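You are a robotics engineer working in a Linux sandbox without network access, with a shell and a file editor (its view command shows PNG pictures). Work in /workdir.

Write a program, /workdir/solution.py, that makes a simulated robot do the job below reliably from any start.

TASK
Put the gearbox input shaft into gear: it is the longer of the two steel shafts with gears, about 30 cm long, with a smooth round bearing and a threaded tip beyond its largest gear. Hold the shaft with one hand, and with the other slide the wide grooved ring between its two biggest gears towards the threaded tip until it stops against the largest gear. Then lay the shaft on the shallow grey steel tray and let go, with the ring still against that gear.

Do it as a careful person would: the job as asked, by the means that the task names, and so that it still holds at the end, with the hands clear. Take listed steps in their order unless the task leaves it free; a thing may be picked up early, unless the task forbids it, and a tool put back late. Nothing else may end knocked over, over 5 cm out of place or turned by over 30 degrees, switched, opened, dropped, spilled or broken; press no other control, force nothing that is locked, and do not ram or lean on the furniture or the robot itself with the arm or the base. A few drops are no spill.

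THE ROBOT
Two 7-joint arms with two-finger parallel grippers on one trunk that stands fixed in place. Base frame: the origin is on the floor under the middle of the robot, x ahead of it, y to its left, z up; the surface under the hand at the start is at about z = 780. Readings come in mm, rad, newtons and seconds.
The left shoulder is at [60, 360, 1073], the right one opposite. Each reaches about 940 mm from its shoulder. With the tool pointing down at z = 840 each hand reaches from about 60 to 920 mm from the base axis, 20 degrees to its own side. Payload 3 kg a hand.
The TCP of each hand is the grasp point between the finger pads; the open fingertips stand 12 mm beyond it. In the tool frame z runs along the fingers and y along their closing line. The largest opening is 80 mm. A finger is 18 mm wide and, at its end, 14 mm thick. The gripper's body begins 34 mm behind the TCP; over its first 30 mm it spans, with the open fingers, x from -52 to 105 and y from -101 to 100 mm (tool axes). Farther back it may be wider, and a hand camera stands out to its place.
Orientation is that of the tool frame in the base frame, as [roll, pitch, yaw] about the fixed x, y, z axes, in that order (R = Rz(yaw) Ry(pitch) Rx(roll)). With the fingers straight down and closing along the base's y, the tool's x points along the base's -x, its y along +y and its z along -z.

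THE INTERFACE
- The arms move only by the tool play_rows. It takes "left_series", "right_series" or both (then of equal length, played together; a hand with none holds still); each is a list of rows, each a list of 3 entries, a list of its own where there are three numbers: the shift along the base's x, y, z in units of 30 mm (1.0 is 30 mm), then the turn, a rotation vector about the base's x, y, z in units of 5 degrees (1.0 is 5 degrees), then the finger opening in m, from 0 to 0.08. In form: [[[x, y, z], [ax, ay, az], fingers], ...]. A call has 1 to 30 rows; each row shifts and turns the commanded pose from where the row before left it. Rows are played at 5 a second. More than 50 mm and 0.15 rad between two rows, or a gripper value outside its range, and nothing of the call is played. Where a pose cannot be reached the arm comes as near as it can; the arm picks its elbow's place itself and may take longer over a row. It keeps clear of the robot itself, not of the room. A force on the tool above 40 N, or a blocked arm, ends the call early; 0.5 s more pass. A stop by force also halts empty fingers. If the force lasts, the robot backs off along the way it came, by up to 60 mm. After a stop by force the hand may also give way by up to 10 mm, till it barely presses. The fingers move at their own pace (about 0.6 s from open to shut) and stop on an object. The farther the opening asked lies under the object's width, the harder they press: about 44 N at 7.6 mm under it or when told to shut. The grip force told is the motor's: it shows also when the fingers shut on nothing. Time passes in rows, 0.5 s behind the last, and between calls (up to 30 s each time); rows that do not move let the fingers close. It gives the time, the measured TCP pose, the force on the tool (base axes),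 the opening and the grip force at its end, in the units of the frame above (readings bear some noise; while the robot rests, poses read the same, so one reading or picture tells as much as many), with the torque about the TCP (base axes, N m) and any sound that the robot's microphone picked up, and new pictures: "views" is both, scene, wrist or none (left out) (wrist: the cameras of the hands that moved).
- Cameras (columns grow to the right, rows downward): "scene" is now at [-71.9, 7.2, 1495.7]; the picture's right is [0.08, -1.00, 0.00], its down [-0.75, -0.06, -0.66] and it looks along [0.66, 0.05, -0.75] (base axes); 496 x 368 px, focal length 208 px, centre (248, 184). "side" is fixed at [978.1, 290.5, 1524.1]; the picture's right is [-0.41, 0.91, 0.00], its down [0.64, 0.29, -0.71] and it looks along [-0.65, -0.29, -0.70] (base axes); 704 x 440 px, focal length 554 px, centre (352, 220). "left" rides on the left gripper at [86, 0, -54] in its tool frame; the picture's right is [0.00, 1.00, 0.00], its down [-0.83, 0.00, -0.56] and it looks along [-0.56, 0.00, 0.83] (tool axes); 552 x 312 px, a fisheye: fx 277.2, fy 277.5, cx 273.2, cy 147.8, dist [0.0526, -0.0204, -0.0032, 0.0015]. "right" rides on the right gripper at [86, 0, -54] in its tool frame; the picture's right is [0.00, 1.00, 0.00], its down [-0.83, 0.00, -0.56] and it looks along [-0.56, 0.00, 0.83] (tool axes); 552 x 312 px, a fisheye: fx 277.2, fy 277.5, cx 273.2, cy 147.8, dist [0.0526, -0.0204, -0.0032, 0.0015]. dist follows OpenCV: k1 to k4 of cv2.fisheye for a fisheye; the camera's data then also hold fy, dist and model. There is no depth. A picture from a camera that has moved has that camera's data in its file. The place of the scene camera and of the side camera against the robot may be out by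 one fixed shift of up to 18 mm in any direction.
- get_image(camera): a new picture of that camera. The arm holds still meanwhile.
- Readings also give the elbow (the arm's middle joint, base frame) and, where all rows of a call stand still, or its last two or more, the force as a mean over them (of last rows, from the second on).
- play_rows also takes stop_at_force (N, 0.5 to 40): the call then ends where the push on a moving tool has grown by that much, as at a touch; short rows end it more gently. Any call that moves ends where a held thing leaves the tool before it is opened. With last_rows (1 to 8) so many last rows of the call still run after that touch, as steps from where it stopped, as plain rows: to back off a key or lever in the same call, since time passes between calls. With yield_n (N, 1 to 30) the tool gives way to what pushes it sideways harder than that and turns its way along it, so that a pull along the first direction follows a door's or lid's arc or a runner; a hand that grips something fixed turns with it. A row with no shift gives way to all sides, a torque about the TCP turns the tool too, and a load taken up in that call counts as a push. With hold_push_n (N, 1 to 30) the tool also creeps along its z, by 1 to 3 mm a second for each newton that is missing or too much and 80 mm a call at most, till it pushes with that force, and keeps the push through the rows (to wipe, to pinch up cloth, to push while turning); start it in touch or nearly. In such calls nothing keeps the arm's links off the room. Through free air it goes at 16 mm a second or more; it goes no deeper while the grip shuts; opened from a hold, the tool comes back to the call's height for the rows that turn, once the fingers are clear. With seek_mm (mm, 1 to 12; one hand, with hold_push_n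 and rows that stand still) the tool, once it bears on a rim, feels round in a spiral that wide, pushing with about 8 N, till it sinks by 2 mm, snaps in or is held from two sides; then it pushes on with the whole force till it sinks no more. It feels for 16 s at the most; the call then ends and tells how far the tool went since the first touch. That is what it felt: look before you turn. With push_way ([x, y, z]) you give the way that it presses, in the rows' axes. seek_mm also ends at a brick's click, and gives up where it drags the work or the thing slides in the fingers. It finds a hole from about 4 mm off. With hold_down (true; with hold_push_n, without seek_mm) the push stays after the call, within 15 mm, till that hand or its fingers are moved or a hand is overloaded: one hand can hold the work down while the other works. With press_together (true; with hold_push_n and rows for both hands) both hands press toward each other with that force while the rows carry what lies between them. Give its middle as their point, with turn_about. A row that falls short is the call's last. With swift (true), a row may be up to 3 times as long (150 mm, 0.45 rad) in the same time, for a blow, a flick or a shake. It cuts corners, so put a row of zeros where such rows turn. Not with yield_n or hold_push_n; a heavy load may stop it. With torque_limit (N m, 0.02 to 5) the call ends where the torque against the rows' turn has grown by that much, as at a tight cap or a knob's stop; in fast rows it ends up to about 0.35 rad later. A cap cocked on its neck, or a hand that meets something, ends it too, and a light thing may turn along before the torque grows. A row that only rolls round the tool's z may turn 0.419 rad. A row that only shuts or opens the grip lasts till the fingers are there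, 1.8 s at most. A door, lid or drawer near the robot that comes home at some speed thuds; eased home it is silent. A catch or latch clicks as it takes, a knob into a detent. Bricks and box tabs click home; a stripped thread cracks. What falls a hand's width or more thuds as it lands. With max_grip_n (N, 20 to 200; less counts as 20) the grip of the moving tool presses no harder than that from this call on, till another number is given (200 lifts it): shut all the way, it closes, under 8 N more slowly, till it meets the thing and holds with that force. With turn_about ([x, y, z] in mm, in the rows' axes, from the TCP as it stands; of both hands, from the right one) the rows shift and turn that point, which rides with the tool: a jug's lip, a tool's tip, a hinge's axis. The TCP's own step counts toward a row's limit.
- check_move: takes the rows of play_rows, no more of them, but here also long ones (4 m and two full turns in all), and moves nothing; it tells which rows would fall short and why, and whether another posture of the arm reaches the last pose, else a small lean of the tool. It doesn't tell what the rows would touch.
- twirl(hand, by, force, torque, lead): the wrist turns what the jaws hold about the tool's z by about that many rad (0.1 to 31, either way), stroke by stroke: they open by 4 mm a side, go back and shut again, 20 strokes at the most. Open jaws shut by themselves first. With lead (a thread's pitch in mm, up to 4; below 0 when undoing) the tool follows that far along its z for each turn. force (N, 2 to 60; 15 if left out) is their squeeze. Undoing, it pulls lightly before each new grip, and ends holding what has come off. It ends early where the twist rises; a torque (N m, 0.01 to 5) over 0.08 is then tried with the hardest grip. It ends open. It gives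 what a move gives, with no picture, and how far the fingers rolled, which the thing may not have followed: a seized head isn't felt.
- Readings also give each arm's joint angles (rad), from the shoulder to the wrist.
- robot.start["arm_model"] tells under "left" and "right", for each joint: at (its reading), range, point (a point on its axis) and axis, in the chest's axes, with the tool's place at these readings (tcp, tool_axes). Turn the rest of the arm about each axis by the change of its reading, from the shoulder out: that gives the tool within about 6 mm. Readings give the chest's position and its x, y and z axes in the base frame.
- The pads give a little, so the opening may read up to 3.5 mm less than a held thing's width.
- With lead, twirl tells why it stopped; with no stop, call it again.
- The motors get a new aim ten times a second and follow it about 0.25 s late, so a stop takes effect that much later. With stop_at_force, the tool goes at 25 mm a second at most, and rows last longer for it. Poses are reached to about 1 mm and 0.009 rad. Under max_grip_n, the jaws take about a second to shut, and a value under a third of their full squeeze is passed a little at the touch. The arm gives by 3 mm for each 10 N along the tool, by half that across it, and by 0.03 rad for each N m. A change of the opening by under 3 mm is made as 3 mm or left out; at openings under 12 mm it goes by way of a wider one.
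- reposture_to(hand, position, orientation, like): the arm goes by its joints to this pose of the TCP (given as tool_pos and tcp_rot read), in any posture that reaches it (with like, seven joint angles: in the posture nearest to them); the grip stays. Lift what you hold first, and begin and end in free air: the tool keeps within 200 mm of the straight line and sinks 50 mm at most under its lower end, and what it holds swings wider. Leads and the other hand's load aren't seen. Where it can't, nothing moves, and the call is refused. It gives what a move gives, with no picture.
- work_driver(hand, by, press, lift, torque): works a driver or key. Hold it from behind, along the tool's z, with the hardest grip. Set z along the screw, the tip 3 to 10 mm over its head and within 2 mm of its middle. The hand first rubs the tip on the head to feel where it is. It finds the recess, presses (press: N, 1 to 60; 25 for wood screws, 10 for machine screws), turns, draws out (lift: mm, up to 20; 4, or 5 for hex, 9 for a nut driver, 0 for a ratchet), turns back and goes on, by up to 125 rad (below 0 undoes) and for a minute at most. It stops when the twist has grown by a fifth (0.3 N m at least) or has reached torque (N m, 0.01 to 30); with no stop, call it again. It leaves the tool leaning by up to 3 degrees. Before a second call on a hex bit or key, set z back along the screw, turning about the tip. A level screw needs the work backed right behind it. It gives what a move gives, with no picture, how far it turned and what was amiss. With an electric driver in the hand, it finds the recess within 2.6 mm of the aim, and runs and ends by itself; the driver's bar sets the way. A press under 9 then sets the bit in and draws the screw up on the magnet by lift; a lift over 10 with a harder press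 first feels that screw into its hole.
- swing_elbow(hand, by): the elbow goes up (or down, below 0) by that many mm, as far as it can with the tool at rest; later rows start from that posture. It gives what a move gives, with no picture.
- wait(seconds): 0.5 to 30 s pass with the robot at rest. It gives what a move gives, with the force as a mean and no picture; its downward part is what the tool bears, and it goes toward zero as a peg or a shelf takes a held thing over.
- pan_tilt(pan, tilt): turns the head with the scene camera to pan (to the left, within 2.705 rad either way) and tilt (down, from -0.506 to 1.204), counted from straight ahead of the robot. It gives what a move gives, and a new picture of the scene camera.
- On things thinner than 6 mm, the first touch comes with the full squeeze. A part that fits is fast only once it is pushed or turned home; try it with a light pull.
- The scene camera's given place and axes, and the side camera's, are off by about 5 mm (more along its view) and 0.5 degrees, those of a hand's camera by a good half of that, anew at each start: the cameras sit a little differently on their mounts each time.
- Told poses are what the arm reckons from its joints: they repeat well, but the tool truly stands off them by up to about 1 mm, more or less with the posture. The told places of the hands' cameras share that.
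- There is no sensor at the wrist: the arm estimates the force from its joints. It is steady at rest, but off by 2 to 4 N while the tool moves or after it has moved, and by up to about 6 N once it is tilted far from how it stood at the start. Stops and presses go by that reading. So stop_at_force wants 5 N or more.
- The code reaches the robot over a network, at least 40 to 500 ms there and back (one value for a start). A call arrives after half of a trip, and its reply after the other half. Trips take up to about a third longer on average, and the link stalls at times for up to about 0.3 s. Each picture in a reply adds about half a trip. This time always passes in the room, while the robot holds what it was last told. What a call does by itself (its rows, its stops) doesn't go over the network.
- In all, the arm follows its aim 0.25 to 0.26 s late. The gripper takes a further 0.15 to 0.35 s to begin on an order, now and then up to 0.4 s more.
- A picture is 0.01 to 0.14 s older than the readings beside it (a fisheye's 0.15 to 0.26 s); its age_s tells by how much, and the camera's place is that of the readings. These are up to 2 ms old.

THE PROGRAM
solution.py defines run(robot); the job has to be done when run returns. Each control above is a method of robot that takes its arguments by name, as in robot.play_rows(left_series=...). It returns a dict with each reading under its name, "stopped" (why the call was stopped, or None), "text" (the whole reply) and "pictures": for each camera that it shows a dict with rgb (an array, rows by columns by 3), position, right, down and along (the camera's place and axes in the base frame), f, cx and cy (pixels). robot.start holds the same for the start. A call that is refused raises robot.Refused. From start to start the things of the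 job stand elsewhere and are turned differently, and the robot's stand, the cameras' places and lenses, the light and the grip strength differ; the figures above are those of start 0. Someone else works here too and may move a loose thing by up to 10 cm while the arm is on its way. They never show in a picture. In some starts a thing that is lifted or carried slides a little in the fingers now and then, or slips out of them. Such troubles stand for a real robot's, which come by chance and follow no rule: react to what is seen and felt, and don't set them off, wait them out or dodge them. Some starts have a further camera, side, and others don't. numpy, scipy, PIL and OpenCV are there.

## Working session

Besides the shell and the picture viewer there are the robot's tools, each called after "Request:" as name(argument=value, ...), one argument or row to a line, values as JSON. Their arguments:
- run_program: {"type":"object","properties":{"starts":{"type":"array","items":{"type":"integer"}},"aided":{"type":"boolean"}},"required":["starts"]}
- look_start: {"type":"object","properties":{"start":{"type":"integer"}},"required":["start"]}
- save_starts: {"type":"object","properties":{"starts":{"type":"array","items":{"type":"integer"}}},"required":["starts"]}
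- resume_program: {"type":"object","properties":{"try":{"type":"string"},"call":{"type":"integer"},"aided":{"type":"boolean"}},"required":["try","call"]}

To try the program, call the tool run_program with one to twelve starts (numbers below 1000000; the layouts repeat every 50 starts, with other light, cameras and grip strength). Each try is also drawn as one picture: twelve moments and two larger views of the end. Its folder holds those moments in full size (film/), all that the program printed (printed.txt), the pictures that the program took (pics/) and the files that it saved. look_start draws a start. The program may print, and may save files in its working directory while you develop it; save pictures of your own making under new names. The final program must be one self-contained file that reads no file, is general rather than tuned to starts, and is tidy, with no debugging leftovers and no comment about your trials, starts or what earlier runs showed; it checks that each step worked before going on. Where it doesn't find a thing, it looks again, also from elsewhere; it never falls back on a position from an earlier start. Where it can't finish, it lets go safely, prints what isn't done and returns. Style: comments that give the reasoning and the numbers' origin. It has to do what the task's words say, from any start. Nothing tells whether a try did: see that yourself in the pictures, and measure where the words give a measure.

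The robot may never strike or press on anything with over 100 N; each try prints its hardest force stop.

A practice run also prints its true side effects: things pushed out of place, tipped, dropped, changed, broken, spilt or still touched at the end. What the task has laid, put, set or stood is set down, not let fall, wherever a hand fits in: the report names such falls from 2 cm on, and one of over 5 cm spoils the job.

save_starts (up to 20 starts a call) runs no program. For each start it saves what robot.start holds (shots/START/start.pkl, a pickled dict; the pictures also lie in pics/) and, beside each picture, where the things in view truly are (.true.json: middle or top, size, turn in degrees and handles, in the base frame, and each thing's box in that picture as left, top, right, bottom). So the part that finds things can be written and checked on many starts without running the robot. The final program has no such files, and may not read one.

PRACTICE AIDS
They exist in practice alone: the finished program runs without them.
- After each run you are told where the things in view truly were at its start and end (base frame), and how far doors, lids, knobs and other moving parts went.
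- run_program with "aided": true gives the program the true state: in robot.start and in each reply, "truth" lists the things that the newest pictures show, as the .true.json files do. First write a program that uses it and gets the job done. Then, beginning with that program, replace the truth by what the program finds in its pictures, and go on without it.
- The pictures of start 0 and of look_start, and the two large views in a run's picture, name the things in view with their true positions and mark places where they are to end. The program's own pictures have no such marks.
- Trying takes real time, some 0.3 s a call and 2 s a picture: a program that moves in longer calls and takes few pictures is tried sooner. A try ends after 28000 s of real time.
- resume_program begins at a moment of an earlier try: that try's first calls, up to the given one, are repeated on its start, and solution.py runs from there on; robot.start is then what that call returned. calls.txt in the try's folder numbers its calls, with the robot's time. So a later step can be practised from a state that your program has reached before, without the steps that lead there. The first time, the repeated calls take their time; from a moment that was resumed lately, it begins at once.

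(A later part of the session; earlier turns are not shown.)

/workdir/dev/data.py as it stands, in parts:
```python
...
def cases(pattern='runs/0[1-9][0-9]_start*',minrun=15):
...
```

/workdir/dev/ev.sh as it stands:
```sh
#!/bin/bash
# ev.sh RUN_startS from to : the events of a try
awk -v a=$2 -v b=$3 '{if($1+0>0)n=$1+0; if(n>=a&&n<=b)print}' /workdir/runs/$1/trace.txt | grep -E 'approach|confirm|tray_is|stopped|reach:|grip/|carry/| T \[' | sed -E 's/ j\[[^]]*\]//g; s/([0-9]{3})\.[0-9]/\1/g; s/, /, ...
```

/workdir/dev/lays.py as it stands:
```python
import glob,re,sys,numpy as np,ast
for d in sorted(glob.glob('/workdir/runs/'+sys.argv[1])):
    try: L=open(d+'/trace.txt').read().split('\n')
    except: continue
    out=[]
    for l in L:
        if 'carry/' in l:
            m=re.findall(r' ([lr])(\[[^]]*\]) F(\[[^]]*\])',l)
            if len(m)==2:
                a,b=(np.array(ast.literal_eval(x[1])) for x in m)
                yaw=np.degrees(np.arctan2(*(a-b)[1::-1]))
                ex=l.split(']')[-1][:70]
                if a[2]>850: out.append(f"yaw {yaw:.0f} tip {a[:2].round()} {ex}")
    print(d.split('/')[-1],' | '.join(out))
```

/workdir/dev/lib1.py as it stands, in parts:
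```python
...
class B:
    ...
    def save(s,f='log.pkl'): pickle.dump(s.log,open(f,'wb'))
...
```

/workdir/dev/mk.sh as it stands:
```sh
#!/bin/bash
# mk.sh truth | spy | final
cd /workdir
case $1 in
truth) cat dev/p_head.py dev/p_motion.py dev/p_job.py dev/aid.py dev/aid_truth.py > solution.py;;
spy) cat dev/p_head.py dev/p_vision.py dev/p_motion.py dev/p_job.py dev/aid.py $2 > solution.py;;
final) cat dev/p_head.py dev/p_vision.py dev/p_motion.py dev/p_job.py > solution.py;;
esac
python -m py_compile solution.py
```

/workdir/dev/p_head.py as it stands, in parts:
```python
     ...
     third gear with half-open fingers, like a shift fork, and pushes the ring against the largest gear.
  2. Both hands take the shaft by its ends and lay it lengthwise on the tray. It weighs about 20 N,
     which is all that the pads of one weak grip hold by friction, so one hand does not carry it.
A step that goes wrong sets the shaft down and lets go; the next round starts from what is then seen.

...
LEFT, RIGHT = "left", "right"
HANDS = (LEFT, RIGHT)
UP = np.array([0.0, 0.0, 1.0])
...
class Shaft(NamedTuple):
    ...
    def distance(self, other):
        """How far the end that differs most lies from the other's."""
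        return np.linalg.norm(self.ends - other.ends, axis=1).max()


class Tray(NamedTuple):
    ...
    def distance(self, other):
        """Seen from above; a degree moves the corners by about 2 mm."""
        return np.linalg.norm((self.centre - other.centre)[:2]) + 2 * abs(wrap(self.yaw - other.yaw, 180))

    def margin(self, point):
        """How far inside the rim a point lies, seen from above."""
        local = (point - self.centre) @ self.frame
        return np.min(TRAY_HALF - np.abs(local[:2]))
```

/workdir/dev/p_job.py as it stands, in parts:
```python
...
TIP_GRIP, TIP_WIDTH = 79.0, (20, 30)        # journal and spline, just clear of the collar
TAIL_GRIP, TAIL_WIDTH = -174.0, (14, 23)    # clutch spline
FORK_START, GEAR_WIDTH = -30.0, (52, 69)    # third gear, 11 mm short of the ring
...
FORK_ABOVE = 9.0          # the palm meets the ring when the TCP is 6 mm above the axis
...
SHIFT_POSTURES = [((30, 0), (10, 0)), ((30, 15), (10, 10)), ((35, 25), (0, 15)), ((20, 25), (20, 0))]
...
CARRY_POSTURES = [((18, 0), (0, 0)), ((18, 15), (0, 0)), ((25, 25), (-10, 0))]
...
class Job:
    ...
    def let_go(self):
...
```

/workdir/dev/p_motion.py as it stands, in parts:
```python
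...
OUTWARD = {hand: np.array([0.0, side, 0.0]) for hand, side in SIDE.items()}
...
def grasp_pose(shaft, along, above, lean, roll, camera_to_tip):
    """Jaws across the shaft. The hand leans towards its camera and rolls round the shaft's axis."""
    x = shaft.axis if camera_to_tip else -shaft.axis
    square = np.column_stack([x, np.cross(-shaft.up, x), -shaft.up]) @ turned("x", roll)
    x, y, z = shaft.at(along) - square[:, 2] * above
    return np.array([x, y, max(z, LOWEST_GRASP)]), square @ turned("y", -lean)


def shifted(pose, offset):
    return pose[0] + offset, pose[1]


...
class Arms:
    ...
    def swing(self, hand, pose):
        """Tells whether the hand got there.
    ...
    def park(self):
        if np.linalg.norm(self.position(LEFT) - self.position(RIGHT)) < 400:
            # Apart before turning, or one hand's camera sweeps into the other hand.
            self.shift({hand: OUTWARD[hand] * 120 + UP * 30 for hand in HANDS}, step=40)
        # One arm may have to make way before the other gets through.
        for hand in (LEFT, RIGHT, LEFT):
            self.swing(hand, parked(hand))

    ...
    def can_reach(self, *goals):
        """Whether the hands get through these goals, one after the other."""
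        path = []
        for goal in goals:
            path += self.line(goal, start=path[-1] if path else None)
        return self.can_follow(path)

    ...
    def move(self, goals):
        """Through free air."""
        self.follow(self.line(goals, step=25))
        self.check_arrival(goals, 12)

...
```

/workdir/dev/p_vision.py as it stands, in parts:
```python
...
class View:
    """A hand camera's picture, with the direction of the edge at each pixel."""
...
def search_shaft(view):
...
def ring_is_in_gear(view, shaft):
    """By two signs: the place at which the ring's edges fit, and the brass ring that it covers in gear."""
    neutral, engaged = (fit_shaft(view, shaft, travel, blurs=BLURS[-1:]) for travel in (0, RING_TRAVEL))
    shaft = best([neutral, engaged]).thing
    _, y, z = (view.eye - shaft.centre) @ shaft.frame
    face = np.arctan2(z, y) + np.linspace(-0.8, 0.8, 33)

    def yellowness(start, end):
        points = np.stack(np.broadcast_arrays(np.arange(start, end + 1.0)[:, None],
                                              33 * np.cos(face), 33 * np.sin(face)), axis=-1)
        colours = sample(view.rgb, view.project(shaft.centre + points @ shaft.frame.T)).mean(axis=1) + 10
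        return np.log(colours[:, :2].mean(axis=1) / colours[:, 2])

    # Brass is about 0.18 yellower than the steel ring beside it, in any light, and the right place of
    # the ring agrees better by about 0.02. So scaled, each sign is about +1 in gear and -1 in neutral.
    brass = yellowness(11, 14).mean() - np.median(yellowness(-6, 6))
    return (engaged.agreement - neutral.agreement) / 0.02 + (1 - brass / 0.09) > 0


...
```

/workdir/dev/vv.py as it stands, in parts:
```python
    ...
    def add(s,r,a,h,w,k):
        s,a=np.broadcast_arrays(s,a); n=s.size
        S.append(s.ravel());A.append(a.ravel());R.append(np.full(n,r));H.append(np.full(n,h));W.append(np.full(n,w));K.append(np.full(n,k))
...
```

Request:
run_program(
  starts=[104,105,114,119,131,108],
  aided=true,
)

```text
start 104: the program ran to its end; ended at 272 s after 143 calls; force stops 1, the hardest at 40 N; side effects: none; picture: runs/027_start104/film.png
truly, at the start (base frame, mm): input shaft middle [590.0, -153.0, 815.0], turned -90.0 degrees; synchro sleeve middle [546.0, -152.0, 820.0], slid to 0.0 (shut -5.0, open 5.0); steel parts tray middle [654.0, 254.0, 794.0], turned 172.0 degrees; spacer collar middle [492.0, -151.0, 827.0], turned -90.0 degrees; ball bearing middle [504.0, -152.0, 826.0], turned -90.0 degrees; fourth gear middle [524.0, -152.0, 823.0], turned to 0.5 degrees (shut 0.0, open 360.0); third gear middle [566.0, -153.0, 818.0], turned to 0.2 degrees (shut 0.0, open 360.0); wire brush middle [785.0, 540.0, 800.0], turned -86.0 degrees
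truly, at the end (base frame, mm): input shaft middle [618.0, 253.0, 822.0], turned 94.0 degrees; synchro sleeve middle [667.0, 257.0, 823.0], slid to 5.0 (shut -5.0, open 5.0); steel parts tray middle [654.0, 254.0, 794.0], turned 172.0 degrees; third gear middle [642.0, 255.0, 822.0], turned to -2.0 degrees (shut 0.0, open 360.0); fourth gear middle [684.0, 258.0, 823.0], turned to 2.7 degrees (shut 0.0, open 360.0); ball bearing middle [704.0, 260.0, 823.0], turned 94.0 degrees; spacer collar middle [716.0, 261.0, 823.0], turned 94.0 degrees
truly, parts that move: synchro sleeve slides from -5 (shut) to 5 (open) mm: 0 at the start, 0 to 5 on the way, 5 at the end; fourth gear turns from 0 (shut) to 360 (open) degrees: 0.5 at the start, 0.2 to 3.2 on the way, 2.7 at the end; third gear turns from 0 (shut) to 360 (open) degrees: 0.2 at the start, -2.3 to 0.3 on the way, -2 at the end
Starting over: the shaft slipped from the right hand.
Done: the shaft lies on the tray with the ring against the largest gear.

start 105: the program ran to its end; ended at 209 s after 93 calls; force stops 0; side effects: none; picture: runs/027_start105/film.png
truly, at the start (base frame, mm): input shaft middle [540.0, -203.0, 815.0], turned -90.0 degrees; synchro sleeve middle [496.0, -202.0, 820.0], slid to 0.0 (shut -5.0, open 5.0); steel parts tray middle [622.0, 264.0, 794.0], turned -180.0 degrees; spacer collar middle [442.0, -201.0, 827.0], turned -90.0 degrees; ball bearing middle [454.0, -202.0, 826.0], turned -90.0 degrees; fourth gear middle [474.0, -202.0, 823.0], turned to 0.5 degrees (shut 0.0, open 360.0); third gear middle [516.0, -203.0, 818.0], turned to 0.2 degrees (shut 0.0, open 360.0); wire brush middle [735.0, 490.0, 800.0], turned -86.0 degrees; long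 shift fork middle [921.0, 326.0, 807.0], turned -4.0 degrees; flange bolt middle [903.0, 84.0, 786.0], turned 5.0 degrees; flange bolt middle [941.0, 117.0, 786.0], turned -30.0 degrees; flange bolt middle [937.0, 60.0, 786.0], turned 70.0 degrees
truly, at the end (base frame, mm): input shaft middle [583.0, 264.0, 822.0], turned 90.0 degrees; synchro sleeve middle [632.0, 264.0, 823.0], slid to 5.0 (shut -5.0, open 5.0); steel parts tray middle [622.0, 264.0, 794.0], turned -180.0 degrees; third gear middle [608.0, 264.0, 822.0], turned to -0.6 degrees (shut 0.0, open 360.0); fourth gear middle [650.0, 264.0, 823.0], turned to 2.1 degrees (shut 0.0, open 360.0); ball bearing middle [670.0, 264.0, 823.0], turned 90.0 degrees; spacer collar middle [682.0, 264.0, 823.0], turned 90.0 degrees; wire brush middle [735.0, 490.0, 800.0], turned -86.0 degrees
truly, parts that move: synchro sleeve slides from -5 (shut) to 5 (open) mm: 0 at the start, 0 to 5 on the way, 5 at the end; fourth gear turns from 0 (shut) to 360 (open) degrees: 0.5 at the start, 0.3 to 2.9 on the way, 2.1 at the end; third gear turns from 0 (shut) to 360 (open) degrees: 0.2 at the start, -1.3 to 0.2 on the way, -0.6 at the end
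Done: the shaft lies on the tray with the ring against the largest gear.

start 114: the program ran to its end; ended at 204 s after 94 calls; force stops 0; side effects: none; picture: runs/027_start114/film.png
truly, at the start (base frame, mm): input shaft middle [540.0, -153.0, 815.0], turned -90.0 degrees; synchro sleeve middle [496.0, -153.0, 820.0], slid to 0.0 (shut -5.0, open 5.0); steel parts tray middle [667.0, 263.0, 794.0], turned -17.0 degrees; third gear middle [516.0, -153.0, 818.0], turned to 0.2 degrees (shut 0.0, open 360.0); fourth gear middle [474.0, -152.0, 823.0], turned to 0.5 degrees (shut 0.0, open 360.0); ball bearing middle [454.0, -152.0, 826.0], turned -90.0 degrees; spacer collar middle [442.0, -151.0, 827.0], turned -90.0 degrees
truly, at the end (base frame, mm): input shaft middle [663.0, 233.0, 828.0], turned 162.0 degrees; synchro sleeve middle [678.0, 280.0, 825.0], slid to 5.0 (shut -5.0, open 5.0); steel parts tray middle [667.0, 263.0, 794.0], turned -17.0 degrees; spacer collar middle [692.0, 327.0, 822.0], turned 162.0 degrees; ball bearing middle [688.0, 315.0, 822.0], turned 162.0 degrees; fourth gear middle [683.0, 296.0, 824.0], turned to 1.8 degrees (shut 0.0, open 360.0); third gear middle [670.0, 256.0, 826.0], turned to -2.4 degrees (shut 0.0, open 360.0); wire brush middle [735.0, 540.0, 800.0], turned -86.0 degrees
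truly, parts that move: synchro sleeve slides from -5 (shut) to 5 (open) mm: 0 at the start, 0 to 5 on the way, 5 at the end; third gear turns from 0 (shut) to 360 (open) degrees: 0.2 at the start, -2.4 to 0.4 on the way, -2.4 at the end; fourth gear turns from 0 (shut) to 360 (open) degrees: 0.5 at the start, 0.3 to 2.6 on the way, 1.8 at the end
Done: the shaft lies on the tray with the ring against the largest gear.

start 119: the program ran to its end; ended at 202 s after 93 calls; force stops 0; side effects: none; picture: runs/027_start119/film.png
truly, at the start (base frame, mm): input shaft middle [590.0, -103.0, 815.0], turned -90.0 degrees; synchro sleeve middle [546.0, -103.0, 820.0], slid to 0.0 (shut -5.0, open 5.0); steel parts tray middle [610.0, 329.0, 794.0], turned 16.0 degrees; spacer collar middle [492.0, -101.0, 827.0], turned -90.0 degrees; ball bearing middle [504.0, -102.0, 826.0], turned -90.0 degrees; fourth gear middle [524.0, -102.0, 823.0], turned to 0.5 degrees (shut 0.0, open 360.0); third gear middle [566.0, -103.0, 818.0], turned to 0.2 degrees (shut 0.0, open 360.0); flange bolt middle [953.0, 184.0, 786.0], turned 5.0 degrees; flange bolt middle [991.0, 217.0, 786.0], turned -30.0 degrees; flange bolt middle [987.0, 159.0, 786.0], turned 70.0 degrees; wire brush middle [785.0, 590.0, 800.0], turned -86.0 degrees; flange bolt middle [1019.0, 194.0, 786.0], turned 20.0 degrees; soft-faced mallet middle [907.0, 1.0, 795.0], turned -131.0 degrees; long shift fork middle [971.0, 426.0, 807.0], turned -4.0 degrees
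truly, at the end (base frame, mm): input shaft middle [567.0, 319.0, 822.0], turned 107.0 degrees; synchro sleeve middle [614.0, 333.0, 823.0], slid to 5.0 (shut -5.0, open 5.0); steel parts tray middle [610.0, 329.0, 794.0], turned 16.0 degrees; third gear middle [591.0, 326.0, 822.0], turned to -1.2 degrees (shut 0.0, open 360.0); fourth gear middle [631.0, 338.0, 823.0], turned to 1.8 degrees (shut 0.0, open 360.0); ball bearing middle [650.0, 344.0, 823.0], turned 107.0 degrees; spacer collar middle [662.0, 347.0, 823.0], turned 107.0 degrees
truly, parts that move: synchro sleeve slides from -5 (shut) to 5 (open) mm: 0 at the start, 0 to 5 on the way, 5 at the end; fourth gear turns from 0 (shut) to 360 (open) degrees: 0.5 at the start, 0.5 to 3.2 on the way, 1.8 at the end; third gear turns from 0 (shut) to 360 (open) degrees: 0.2 at the start, -1.2 to 0.3 on the way, -1.2 at the end
Done: the shaft lies on the tray with the ring against the largest gear.

start 131: the program ran to its end; ended at 191 s after 95 calls; force stops 0; side effects: none; picture: runs/027_start131/film.png
truly, at the start (base frame, mm): input shaft middle [540.0, -153.0, 815.0], turned -90.0 degrees; synchro sleeve middle [496.0, -153.0, 820.0], slid to 0.0 (shut -5.0, open 5.0); steel parts tray middle [696.0, 300.0, 794.0], turned 2.0 degrees; ball bearing middle [454.0, -152.0, 826.0], turned -90.0 degrees; spacer collar middle [442.0, -151.0, 827.0], turned -90.0 degrees; fourth gear middle [474.0, -152.0, 823.0], turned to 0.5 degrees (shut 0.0, open 360.0); third gear middle [516.0, -153.0, 818.0], turned to 0.2 degrees (shut 0.0, open 360.0); flange bolt middle [903.0, 134.0, 786.0], turned 5.0 degrees
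truly, at the end (base frame, mm): input shaft middle [658.0, 302.0, 822.0], turned 93.0 degrees; synchro sleeve middle [706.0, 304.0, 823.0], slid to 5.0 (shut -5.0, open 5.0); steel parts tray middle [696.0, 300.0, 794.0], turned 2.0 degrees; third gear middle [682.0, 303.0, 822.0], turned to 0.9 degrees (shut 0.0, open 360.0); fourth gear middle [724.0, 305.0, 823.0], turned to 2.2 degrees (shut 0.0, open 360.0); wire brush middle [735.0, 540.0, 800.0], turned -86.0 degrees; ball bearing middle [744.0, 306.0, 823.0], turned 93.0 degrees; spacer collar middle [756.0, 307.0, 823.0], turned 93.0 degrees
truly, parts that move: synchro sleeve slides from -5 (shut) to 5 (open) mm: 0 at the start, 0 to 5 on the way, 5 at the end; fourth gear turns from 0 (shut) to 360 (open) degrees: 0.5 at the start, 0.5 to 2.7 on the way, 2.2 at the end; third gear turns from 0 (shut) to 360 (open) degrees: 0.2 at the start, -0.2 to 0.9 on the way, 0.9 at the end
Done: the shaft lies on the tray with the ring against the largest gear.

start 108: the program ran to its end; ended at 208 s after 91 calls; force stops 0; side effects: none; picture: runs/027_start108/film.png
truly, at the start (base frame, mm): input shaft middle [540.0, -153.0, 815.0], turned -90.0 degrees; synchro sleeve middle [496.0, -152.0, 820.0], slid to 0.0 (shut -5.0, open 5.0); steel parts tray middle [577.0, 191.0, 794.0], turned 23.0 degrees; third gear middle [516.0, -153.0, 818.0], turned to 0.2 degrees (shut 0.0, open 360.0); fourth gear middle [474.0, -152.0, 823.0], turned to 0.5 degrees (shut 0.0, open 360.0); ball bearing middle [454.0, -152.0, 826.0], turned -90.0 degrees; spacer collar middle [442.0, -151.0, 827.0], turned -90.0 degrees; flange bolt middle [903.0, 134.0, 786.0], turned 5.0 degrees; flange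 bolt middle [941.0, 167.0, 786.0], turned -30.0 degrees; flange bolt middle [937.0, 110.0, 786.0], turned 70.0 degrees; soft-faced mallet middle [857.0, -49.0, 795.0], turned -131.0 degrees; flange bolt middle [968.0, 144.0, 786.0], turned 20.0 degrees
truly, at the end (base frame, mm): input shaft middle [541.0, 181.0, 822.0], turned 113.0 degrees; synchro sleeve middle [586.0, 200.0, 823.0], slid to 5.0 (shut -5.0, open 5.0); steel parts tray middle [577.0, 191.0, 794.0], turned 23.0 degrees; third gear middle [563.0, 190.0, 822.0], turned to -1.9 degrees (shut 0.0, open 360.0); fourth gear middle [602.0, 207.0, 823.0], turned to 1.8 degrees (shut 0.0, open 360.0); ball bearing middle [620.0, 215.0, 823.0], turned 113.0 degrees; spacer collar middle [631.0, 220.0, 823.0], turned 113.0 degrees; wire brush middle [735.0, 540.0, 800.0], turned -86.0 degrees
truly, parts that move: synchro sleeve slides from -5 (shut) to 5 (open) mm: 0 at the start, 0 to 5 on the way, 5 at the end; third gear turns from 0 (shut) to 360 (open) degrees: 0.2 at the start, -2.1 to 0.2 on the way, -1.9 at the end; fourth gear turns from 0 (shut) to 360 (open) degrees: 0.5 at the start, 0.3 to 2.4 on the way, 1.8 at the end
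Done: the shaft lies on the tray with the ring against the largest gear.
```

```bash
cd /workdir; python dev/lays.py '027_start*' | cut -c1-250; dev/ev.sh 027_start104 60 150 220; grep -hE 'stopped|out of reach|fall short' runs/027_start*/trace.txt | sed -E 's/ j\[[^]]*\]//g' | cut -c1-330
```

```text
027_start104 yaw 135 tip [531. -43.]  | yaw 61 tip [683. 129.]  | yaw 55 tip [690. 142.]  stopped in row 4 (left hand): the force on the tool passed its limit  | yaw 16 tip [738. 236.]  | yaw 4 tip [746. 258.] 
027_start105 yaw 137 tip [ 480. -101.]  | yaw 63 tip [633.  81.]  | yaw -0 tip [706. 263.] 
027_start108 yaw 137 tip [477. -51.]  | yaw 63 tip [619. 121.]  | yaw 23 tip [657. 228.] 
027_start114 yaw 137 tip [479. -50.]  | yaw 83 tip [629. 160.]  | yaw 73 tip [697. 351.] 
027_start119 yaw 137 tip [528.  -4.]  | yaw 63 tip [661. 191.]  | yaw 16 tip [690. 353.] 
027_start131 yaw 137 tip [480. -52.]  | yaw 63 tip [659. 133.]  | yaw 3 tip [784. 306.] 
60 find/look_at/view T [539,-154,820] [-0.99,0.05,0.12] 5.0 [654,254] 172
   # confirm_shaft [542,-152,820] 177 7.0  ERR [1.7,-1.7,1.1] 0.1 0.1
72 approach t135 l[464,-149,827] F[-0.5,-1.7,1.2] w60.0/0.0
73 approach t136 l[463,-148,827] F[-0.6,-2.4,0.9] w60.0/0.1
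74 approach t139 r[714,-161,795] F[-1.1,0.1,1.4] w51.6/0.0
75 grip/set_fingers t141 l[464,-149,828] F[-0.9,-4.7,0.8] w26.4/30.1 r[714,-161,796] F[-0.7,-1.6,1.5] w18.0/30.3
76 plan_carry/can_follow every row is in reach
77 carry t148 l[531,-43.4,868] F[-1.3,-3.3,-11.3] w26.3/30.2 r[709,-221,846] F[-0.2,3.7,-6.8] w18.1/29.8
78 carry t155 l[682,128,868] F[-2.3,1.4,-9.0] w26.3/30.3 r[558,-92.5,846] F[1.2,0.0,-7.4] w18.0/30.1
79 carry t156 l[690,142,869] F[0.2,-0.4,-11.6] w26.2/29.4 r[547,-63.6,849] F[-0.4,1.2,1.1] w0.0/21.5 STOP 4 (left hand): the force on the tool passed its limit at 40 N
108 find/look_at/view T [647,83.0,820] [0.54,0.83,0.12] 5.0 [654,254] 172
   # confirm_shaft [647,79.6,820] 57.0 7.0  ERR [2.6,-2.4,1.0] 0.0 0.1
120 approach t222 l[691,146,827] F[-0.9,0.8,2.7] w60.0/0.0
121 approach t226 r[553,-64.8,796] F[-0.3,1.7,1.4] w52.0/0.0
122 grip/set_fingers t228 l[690,146,827] F[-0.5,3.5,2.2] w26.3/30.5 r[553,-64.7,796] F[-3.0,1.8,2.5] w18.0/29.9
123 plan_carry/can_follow every row is in reach
124 carry t235 l[738,235,868] F[3.4,-0.8,-8.5] w26.3/30.0 r[495,164,846] F[-3.7,-0.8,-8.9] w18.0/30.3
125 carry t237 l[745,257,868] F[2.4,-0.1,-8.8] w26.3/29.2 r[492,239,846] F[-2.6,2.4,-7.5] w18.1/29.9
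126 view T [668,252,864] [0.99,0.07,0.08] 5.0 [654,254] 172
   # tray_is_under True
127 carry t240 l[744,259,823] F[4.9,-1.1,-7.2] w26.2/29.8 r[490,241,823] F[-4.1,1.2,-5.7] w18.2/30.1
140 find/look_at/view T [667,257,823] [1.0,0.08,0.01] 5.0 [654,254] 172
79 carry_to_tray/carry/follow t156.4 l[690.2, 142.4, 869.0] F[0.2, -0.4, -11.6] w26.2/29.4 r[547.5, -63.6, 849.7] F[-0.4, 1.2, 1.1] w0.0/21.5 stopped in row 4 (left hand): the force on the tool passed its limit at 40 N (the readings are from after the stop); the commanded pose is now the measured one
78 carry_to_tray/carry/follow t178.6 l[657.6, 228.8, 827.8] F[0.3, 3.8, -8.9] w26.2/21.8 r[423.7, 129.9, 825.6] F[-0.1, -1.6, -5.1] w18.2/21.7 stopped in row 14 (left hand): the force on the tool changed by as much as was asked; the commanded pose now lies on the row's line, as far along as the tool got
78 carry_to_tray/carry/follow t170.1 l[697.7, 350.9, 827.7] F[1.8, 0.7, -9.6] w26.3/33.9 r[621.9, 110.9, 830.5] F[-1.8, -1.2, -3.3] w18.1/33.7 stopped in row 13 (right hand): the force on the tool changed by as much as was asked; the commanded pose now lies on the row's line, as far along as the tool got
79 carry_to_tray/carry/follow t172.2 l[690.3, 353.5, 832.9] F[0.3, -0.6, -8.7] w26.1/33.5 r[447.3, 282.8, 827.6] F[0.5, 0.5, -6.9] w17.9/33.6 stopped in row 13 (left hand): the force on the tool changed by as much as was asked; the commanded pose now lies on the row's line, as far along as the tool got
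```

```bash
cd /workdir/dev; cat v17.py | head -50; cat vv.py | head -30; ls /workdir/runs | wc -l; ls /workdir/runs/*/log.pkl | wc -l
```

```text
exec(open('/workdir/dev/data.py').read()); exec(open('/workdir/dev/p_vision.py').read())
from multiprocessing import Pool
np.set_printoptions(precision=1,suppress=True,linewidth=250)
C=[c for c in cases() if c['run']!='016_start31' and 'look_at' in c['tag'] and 'find_shaft' in c['tag'] and np.linalg.norm(c['pics'][0]['position']-c['shaft'].centre)<290]
def one(c):
    v=View(c['pics'][0]); s,a=search_shaft(v); g=ring_is_in_gear(v,s); t=c['shaft']
    on=c['tray'].margin(t.centre)>0; raw=s
    if abs(s.tilt-7)<2: s=s._replace(tilt=7.)
    s=v.lowered(s,gap_under(s,TRAY_FLOOR if on else BENCH))
    return np.r_[t.tilt,a*100,g==(c['travel']>4),(s.centre-t.centre)@t.frame,wrap(s.yaw-t.yaw),raw.tilt-t.tilt,(s.at(79)-t.at(79))[2],(s.at(-174)-t.at(-174))[2]]
with Pool(2) as P: R=np.array(P.map(one,C))
odd=(abs(R[:,0]-7)>1)&(abs(R[:,0]-0.5)>1)
for c,r in zip(np.array(C)[odd],R[odd]): print(c['run'],c['cams'][0][0],r)
Q=R[~odd]; print(len(Q),'agree',Q[:,1].min(),'gear ok',Q[:,2].mean(),'\nmean',Q[:,3:].mean(0),'sd',Q[:,3:].std(0),'max',np.abs(Q[:,3:]).max(0))
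# experimental vision
def project(picture, points):
    offset = points - picture["position"]
    x, y, z = (offset @ picture[name] for name in ("right", "down", "along"))
    radius = np.hypot(x, y) + 1e-9
    angle = np.arctan2(radius, z)
    scale = angle * np.polyval([*picture["dist"][::-1], 1], angle ** 2) / radius
    return (picture["cx"] + picture["f"] * scale * x) + 1j * (picture["cy"] + picture["fy"] * scale * y)

def sample(image, pixels):
    flat = np.atleast_2d(pixels)
    out = cv2.remap(image, flat.real.astype(np.float32), flat.imag.astype(np.float32), cv2.INTER_LINEAR)
    return out.reshape(pixels.shape + image.shape[2:])

def brightness(picture):
    return np.log(picture["rgb"].mean(axis=2, dtype=np.float32) + 25)

EPS=0.025
def edge_field(image, blur):
    image = cv2.GaussianBlur(image, (0, 0), 0.7)
    dx, dy = (cv2.Sobel(image, cv2.CV_32F, *order, scale=1 / 8) for order in ((1, 0), (0, 1)))
    strength = dx * dx + dy * dy
    field = np.dstack([dy * dy - dx * dx, -2 * dx * dy]) / (strength + EPS ** 2)[..., None]
    return cv2.GaussianBlur(field, (0, 0), blur)

# from,to,radius,helix
PARTS=[(-203,-190,6.0,None),(-190,-165,10.0,0),(-165,-140,10.0,None),(-140,-124,24.0,None),(-124,-97,14.0,None),(-97,-81,23.5,30),
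(-81,-73,14,None),(-73,-62,18,0),(-62,-49,14,None),(-49,-34,28.5,30),(-31,-17,32.5,30),(-16,-10,32.5,None),(-10,10,39.5,None),(15.5,33,38.5,30),(34.5,50.5,30,None),(50.5,58,18,None),(58,82,12.5,None),(82,99,12.5,0),(99,113,9,None)]
def frame(shaft):
    return np.column_stack([shaft.axis, np.cross(shaft.up, shaft.axis), shaft.up])
87
77
```

```bash
cd /workdir/dev; cat data.py; cat > v18.py <<'EOF'
exec(open('/workdir/dev/data.py').read())
src=open('/workdir/dev/p_vision.py').read().replace("return (engaged.agreement - neutral.agreement) / 0.02 + (1 - brass / 0.09) > 0","return (engaged.agreement - neutral.agreement) / 0.02 , (1 - brass / 0.09)")
exec(src)
from multiprocessing import Pool
np.set_printoptions(precision=2,suppress=True,linewidth=250)
C=[c for c in cases() if c['run']!='016_start31' and 'look_at' in c['tag'] and 'find_shaft' in c['tag'] or 'find/look_at' in c['tag']]
C=[c for c in C if np.linalg.norm(c['pics'][0]['position']-c['shaft'].centre)<260 and 'tray' not in c['tag'] and 'ft/' not in c['tag']]
def one(c):
    v=View(c['pics'][0]); s,a=search_shaft(v); g=ring_is_in_gear(v,s); t=c['shaft']
    return np.r_[c['travel'],a,g,c['tray'].margin(t.centre)>0,s.distance(t)]
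with Pool(2) as P: R=np.array(P.map(one,C))
np.save('v18.npy',R)
ok=R[:,5]<30
for nm,m in (('neutral',R[:,0]<1),('gear bench',(R[:,0]>4)&(R[:,4]==0)),('gear tray',(R[:,0]>4)&(R[:,4]==1))):
    Q=R[m&ok]; print(nm,len(Q),'agree',np.percentile(Q[:,1],[0,5,50]),'edge',np.percentile(Q[:,2],[0,5,50,95,100]),'brass',np.percentile(Q[:,3],[0,5,50,95,100]),'sum',np.percentile(Q[:,2]+Q[:,3],[0,5,50,95,100]))
print([(c['run'],c['tag'],r) for c,r in zip(C,R) if r[5]>=30])
EOF
export OMP_NUM_THREADS=1 OPENBLAS_NUM_THREADS=1; time python v18.py
```

```text
import pickle,glob,numpy as np,os,sys
exec(open('/workdir/dev/p_head.py').read())
def truth_of(TR):
    t=TR['synchro sleeve']; ax=unit(np.array(t['axis'],float))
    if 'input shaft' in TR and 0: pass
    sh=Shaft(np.array(t['centre'])-ax*t['now'],heading(ax),np.degrees(np.arcsin(ax[2])))
    q=TR.get('steel parts tray'); tr=Tray(np.r_[q['centre'][:2],TRAY_RIM],q['yaw']) if q else None
    return sh,t['now'],tr
def cases(pattern='runs/0[1-9][0-9]_start*',minrun=15):
    out=[]
    for d in sorted(glob.glob('/workdir/'+pattern)):
        if int(os.path.basename(d)[:3])<minrun or not os.path.exists(d+'/log.pkl'): continue
        L=pickle.load(open(d+'/log.pkl','rb')); TR={}; last=None
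        for tag,r in L:
            t=r.get('truth') or []
            for a in (t['things'] if isinstance(t,dict) else t): TR[a['name']]=a
            if 'synchro sleeve' not in TR: 
                last=dict(run=os.path.basename(d),tag=tag,pics=list(r['pictures'].values()),cams=list(r['pictures'])); out.append(last); continue
            cams=list(r['pictures']); pics=list(r['pictures'].values())
            if last and last['tag']==tag and 'look_at' not in tag and last['cams']==['left'] and cams==['right']:
                last['pics']+=pics; last['cams']+=cams
            else:
                last=dict(run=os.path.basename(d),tag=tag,pics=pics,cams=cams); out.append(last)
            last['shaft'],last['travel'],last['tray']=truth_of(TR)
    return [c for c in out if 'shaft' in c]Traceback (most recent call last):
  File "/workdir/dev/v18.py", line 13, in <module>
    ok=R[:,5]<30
       ~^^^^^
IndexError: too many indices for array: array is 1-dimensional, but 2 were indexed

real	0m1.500s
user	0m0.534s
sys	0m0.719s
```

```bash
cd /workdir/dev; sed -i "s/^C=\[c for c in cases().*/C=[c for c in cases() if c['run']!='016_start31' and 'look_at' in c['tag']]/; s/^C=\[c for c in C if np.linalg.*/C=[c for c in C if np.linalg.norm(c['pics'][0]['position']-c['shaft'].centre)<275 and 'find_tray' not in c['tag'] and 'ft\/' not in c['tag']]; print(len(C),{c['tag'] for c in C})/" v18.py; export OMP_NUM_THREADS=1 OPENBLAS_NUM_THREADS=1; time python v18.py
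```

```text
0 set()Traceback (most recent call last):
  File "/workdir/dev/v18.py", line 13, in <module>
    ok=R[:,5]<30
       ~^^^^^
IndexError: too many indices for array: array is 1-dimensional, but 2 were indexed

real	0m0.793s
user	0m0.494s
sys	0m0.301s
```

```bash
cd /workdir/dev; cat > t.py <<'EOF'
exec(open('/workdir/dev/data.py').read())
from collections import Counter
C=cases(); print(len(C),Counter(c['tag'] for c in C))
EOF
python t.py; ls /workdir/runs/027_start104; head -c 600 /workdir/runs/027_start104/trace.txt; cat v18.py | head -8
```

```text
805 Counter({'find_shaft/find/look_at/view': 191, 'ft/find_tray/find/look_at/view': 117, 'find_shaft/look_at/picture': 95, 'find_tray/survey/picture': 56, 'carry_to_tray/hover/hover/view': 56, 'carry_to_tray/hover/picture': 35, 'find_shaft/find/leads/view': 35, 'carry_to_tray/view': 34, 'find_tray/find/look_at/view': 33, 'shift_ring/hover/hover/view': 27, 'ft/find_tray/find/leads/view': 26, 'find_shaft/survey/picture': 23, 'shift_ring/hover/picture': 23, 'carry_to_tray/picture': 20, 'carry_to_tray/hover/view': 12, 'shift_ring/hover/view': 11, 'find_tray/find/leads/view': 11})
calls.txt
film
film.png
log.pkl
pics
printed.txt
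solution.py
trace.txt
1 find_shaft/find/leads/park/swing t2.2 l[450.2, 430.0, 1099.7] F[0.0, -1.2, 0.6] w80.0/0.0 j[-0.17, -0.49, -0.01, 2.49, -0.0, 1.14, -0.78]
2 find_shaft/find/leads/park/swing t4.3 r[450.0, -430.2, 1099.8] F[-0.3, 2.5, -0.3] w80.0/0.1 j[-0.17, -0.49, -0.01, 2.49, -0.0, 1.14, -0.78]
3 find_shaft/find/leads/swing t6.4 l[510.0, 249.3, 1150.4] F[-0.8, 2.7, 1.2] w80.0/0.0 j[0.28, -0.08, -0.07, 1.92, 0.07, 1.65, 0.21]
4 find_shaft/find/leads/view T [546.0, -152.0, 820.0] [-0.99, 0.02, 0.12] 0.0 [654.0, 254.0] 172.0
   # search_shaft [481.3, -147.6, 817.6] 187.1 15.5 0.11  ERR [64.0, -3.1, -10.2] 8.3 exec(open('/workdir/dev/data.py').read())
src=open('/workdir/dev/p_vision.py').read().replace("return (engaged.agreement - neutral.agreement) / 0.02 + (1 - brass / 0.09) > 0","return (engaged.agreement - neutral.agreement) / 0.02 , (1 - brass / 0.09)")
exec(src)
from multiprocessing import Pool
np.set_printoptions(precision=2,suppress=True,linewidth=250)
C=[c for c in cases() if c['run']!='016_start31' and 'look_at' in c['tag']]
C=[c for c in C if np.linalg.norm(c['pics'][0]['position']-c['shaft'].centre)<275 and 'find_tray' not in c['tag'] and 'ft/' not in c['tag']]; print(len(C),{c['tag'] for c in C})
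def one(c):
```

```bash
cd /workdir/dev; sed -i "s/ and 'ft\/' not in c\['tag'\]//" v18.py; export OMP_NUM_THREADS=1 OPENBLAS_NUM_THREADS=1; time python v18.py
```

```text
237 {'find_shaft/look_at/picture', 'find_shaft/find/look_at/view'}
neutral 61 agree [0.32 0.33 0.35] edge [-1.98 -1.85 -1.41 -1.14 -0.72] brass [-1.59 -1.55 -1.16 -0.59 -0.48] sum [-3.53 -3.3  -2.56 -1.8  -1.71]
gear bench 90 agree [0.33 0.35 0.37] edge [0.49 0.69 1.01 1.74 2.11] brass [0.47 0.51 0.87 0.97 0.99] sum [1.29 1.5  1.88 2.33 2.66]
gear tray 86 agree [0.33 0.34 0.37] edge [0.77 0.97 1.31 1.62 1.75] brass [0.67 0.78 0.92 1.02 1.09] sum [1.6  1.9  2.2  2.47 2.7 ]
[]
real	2m51.253s
user	5m27.186s
sys	0m7.162s
```

```bash
cd /workdir; cat > dev/dry.py <<'EOF'


def run(robot):
    job = Job(robot); arms = job.arms
    def sg(shaft, posture):
        return [{LEFT: grasp_pose(shaft, TIP_GRIP, 0, *posture[0], camera_to_tip=True),
                 RIGHT: grasp_pose(shaft, f, FORK_ABOVE, *posture[1], camera_to_tip=False)} for f in (FORK_START, 0)]
    def cg(shaft, posture):
        return [{LEFT: grasp_pose(shaft, TIP_GRIP, -3, *posture[0], camera_to_tip=True),
                 RIGHT: grasp_pose(shaft, TAIL_GRIP, -3, *posture[1], camera_to_tip=False)}]
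    for x, y, yaw in [(370,-103,180),(370,-203,180),(376,-273,180),(446,-303,180),(446,-303,165),(446,-303,195),(546,-303,180),(616,-273,180),(646,-203,180),(646,-103,180),(546,0,180),(446,0,180),(376,-33,180)]:
        shaft = Shaft(np.array([x, y, 820.]), yaw, 7.)
        out = []
        for postures, gf in ((SHIFT_POSTURES, sg), (CARRY_POSTURES, cg)):
            arms.park(); res = 'none'
            for i, posture in enumerate(postures):
                goals = gf(shaft, posture)
                over = {hand: shifted(pose, UP * 85) for hand, pose in goals[0].items()}
                if (all(arms.swing(hand, shifted(over[hand], UP * 65 + OUTWARD[hand] * 90)) for hand in HANDS) and arms.can_reach(over, *goals)):
                    try: arms.move(over); res = str(i)
                    except Setback: res = f'{i}-blocked'
                    job.let_go()
                    break
            out.append(res)
        print((x, y, yaw), *out)
    arms.park()
EOF
cat dev/p_head.py dev/p_vision.py dev/p_motion.py dev/p_job.py dev/dry.py > solution.py
```

```text
(no output)
```

Request:
run_program(
  starts=[0],
  aided=true,
)

```text
start 0: the program ran to its end; ended at 679 s after 271 calls; force stops 0; side effects: none; picture: runs/028_start0/film.png
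truly, at the start (base frame, mm): input shaft middle [490.0, -153.0, 815.0], turned -90.0 degrees; synchro sleeve middle [446.0, -152.0, 820.0], slid to 0.0 (shut -5.0, open 5.0); steel parts tray middle [521.0, 307.0, 794.0], turned -79.0 degrees; third gear middle [466.0, -153.0, 818.0], turned to 0.2 degrees (shut 0.0, open 360.0); fourth gear middle [424.0, -152.0, 823.0], turned to 0.5 degrees (shut 0.0, open 360.0); ball bearing middle [404.0, -152.0, 826.0], turned -90.0 degrees; spacer collar middle [392.0, -151.0, 827.0], turned -90.0 degrees; wire brush middle [685.0, 540.0, 800.0], turned -86.0 degrees; flange bolt middle [853.0, 134.0, 786.0], turned 5.0 degrees; long shift fork middle [871.0, 376.0, 807.0], turned -4.0 degrees; flange bolt middle [891.0, 167.0, 786.0], turned -30.0 degrees
truly, at the end (base frame, mm): input shaft middle [490.0, -153.0, 815.0], turned -90.0 degrees; synchro sleeve middle [446.0, -152.0, 820.0], slid to 0.0 (shut -5.0, open 5.0); steel parts tray middle [521.0, 307.0, 794.0], turned -79.0 degrees; wire brush middle [685.0, 540.0, 800.0], turned -86.0 degrees; fourth gear middle [424.0, -152.0, 823.0], turned to 0.5 degrees (shut 0.0, open 360.0); ball bearing middle [404.0, -152.0, 826.0], turned -90.0 degrees; spacer collar middle [392.0, -151.0, 827.0], turned -90.0 degrees; third gear middle [466.0, -153.0, 818.0], turned to 0.2 degrees (shut 0.0, open 360.0)
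truly, parts that move: synchro sleeve slides from -5 (shut) to 5 (open) mm: 0 at the start, 0 to 0 on the way, 0 at the end; third gear turns from 0 (shut) to 360 (open) degrees: 0.2 at the start, 0.2 to 0.2 on the way, 0.2 at the end; fourth gear turns from 0 (shut) to 360 (open) degrees: 0.5 at the start, 0.5 to 0.5 on the way, 0.5 at the end; front dowel pin slides from 0 (shut) to 7 (open) mm: 0 at the start, 0 to 0 on the way, 0 at the end; right case latch turns from 0 (shut) to 85 (open) degrees: 80 at the start, 80 to 80 on the way, 80 at the end; left case latch turns from 0 (shut) to 85 (open) degrees: 80 at the start, 80 to 80 on the way, 80 at the end
(370, -103, 180) 0 0
(370, -203, 180) 0 0
(376, -273, 180) 0 0
(446, -303, 180) 0 0
(446, -303, 165) 0 0
(446, -303, 195) 0 0
(546, -303, 180) 0 0
(616, -273, 180) 0 1
(646, -203, 180) 0 1
(646, -103, 180) 0 2
(546, 0, 180) 0 0
(446, 0, 180) 0 0
(376, -33, 180) 0 0
```

```bash
cd /workdir/dev; python - <<'EOF'
h=open('p_head.py').read()
h=h.replace('''  2. Both hands take the shaft by its ends and lay it lengthwise on the tray. It weighs about 20 N,
     which is all that the pads of one weak grip hold by friction, so one hand does not carry it.
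''','''  2. Both hands take the shaft by its ends and lay it on the tray, lengthwise if the arms reach that way.
     It weighs about 20 N, all that the pads of one weak grip hold by friction, so one hand won't do.
''')
open('p_head.py','w').write(h)
EOF
./mk.sh final; cd ..; cp dev/p_*.py dev/keep/; python -m pyflakes solution.py 2>&1 | head; awk 'length>118{print FILENAME": "FNR": "length}' solution.py; python - <<'EOF'
import ast,re
s=open('/workdir/solution.py').read(); t=ast.parse(s)
names=set()
for n in ast.walk(t):
    if isinstance(n,(ast.FunctionDef,ast.ClassDef)): names.add(n.name)
    if isinstance(n,ast.Name) and isinstance(n.ctx,ast.Store): names.add(n.id)
    if isinstance(n,ast.Attribute) and isinstance(n.ctx,ast.Store): names.add(n.attr)
print([n for n in names if len(re.findall(r'\b'+n+r'\b',s))<2])
print(re.findall(r'.*(?:open\(|pickle|truth|debug|trial|start \d).*',s))
EOF
wc -l solution.py
```

```text
python3.13: No module named pyflakes
['unit']
[]
919 solution.py
```

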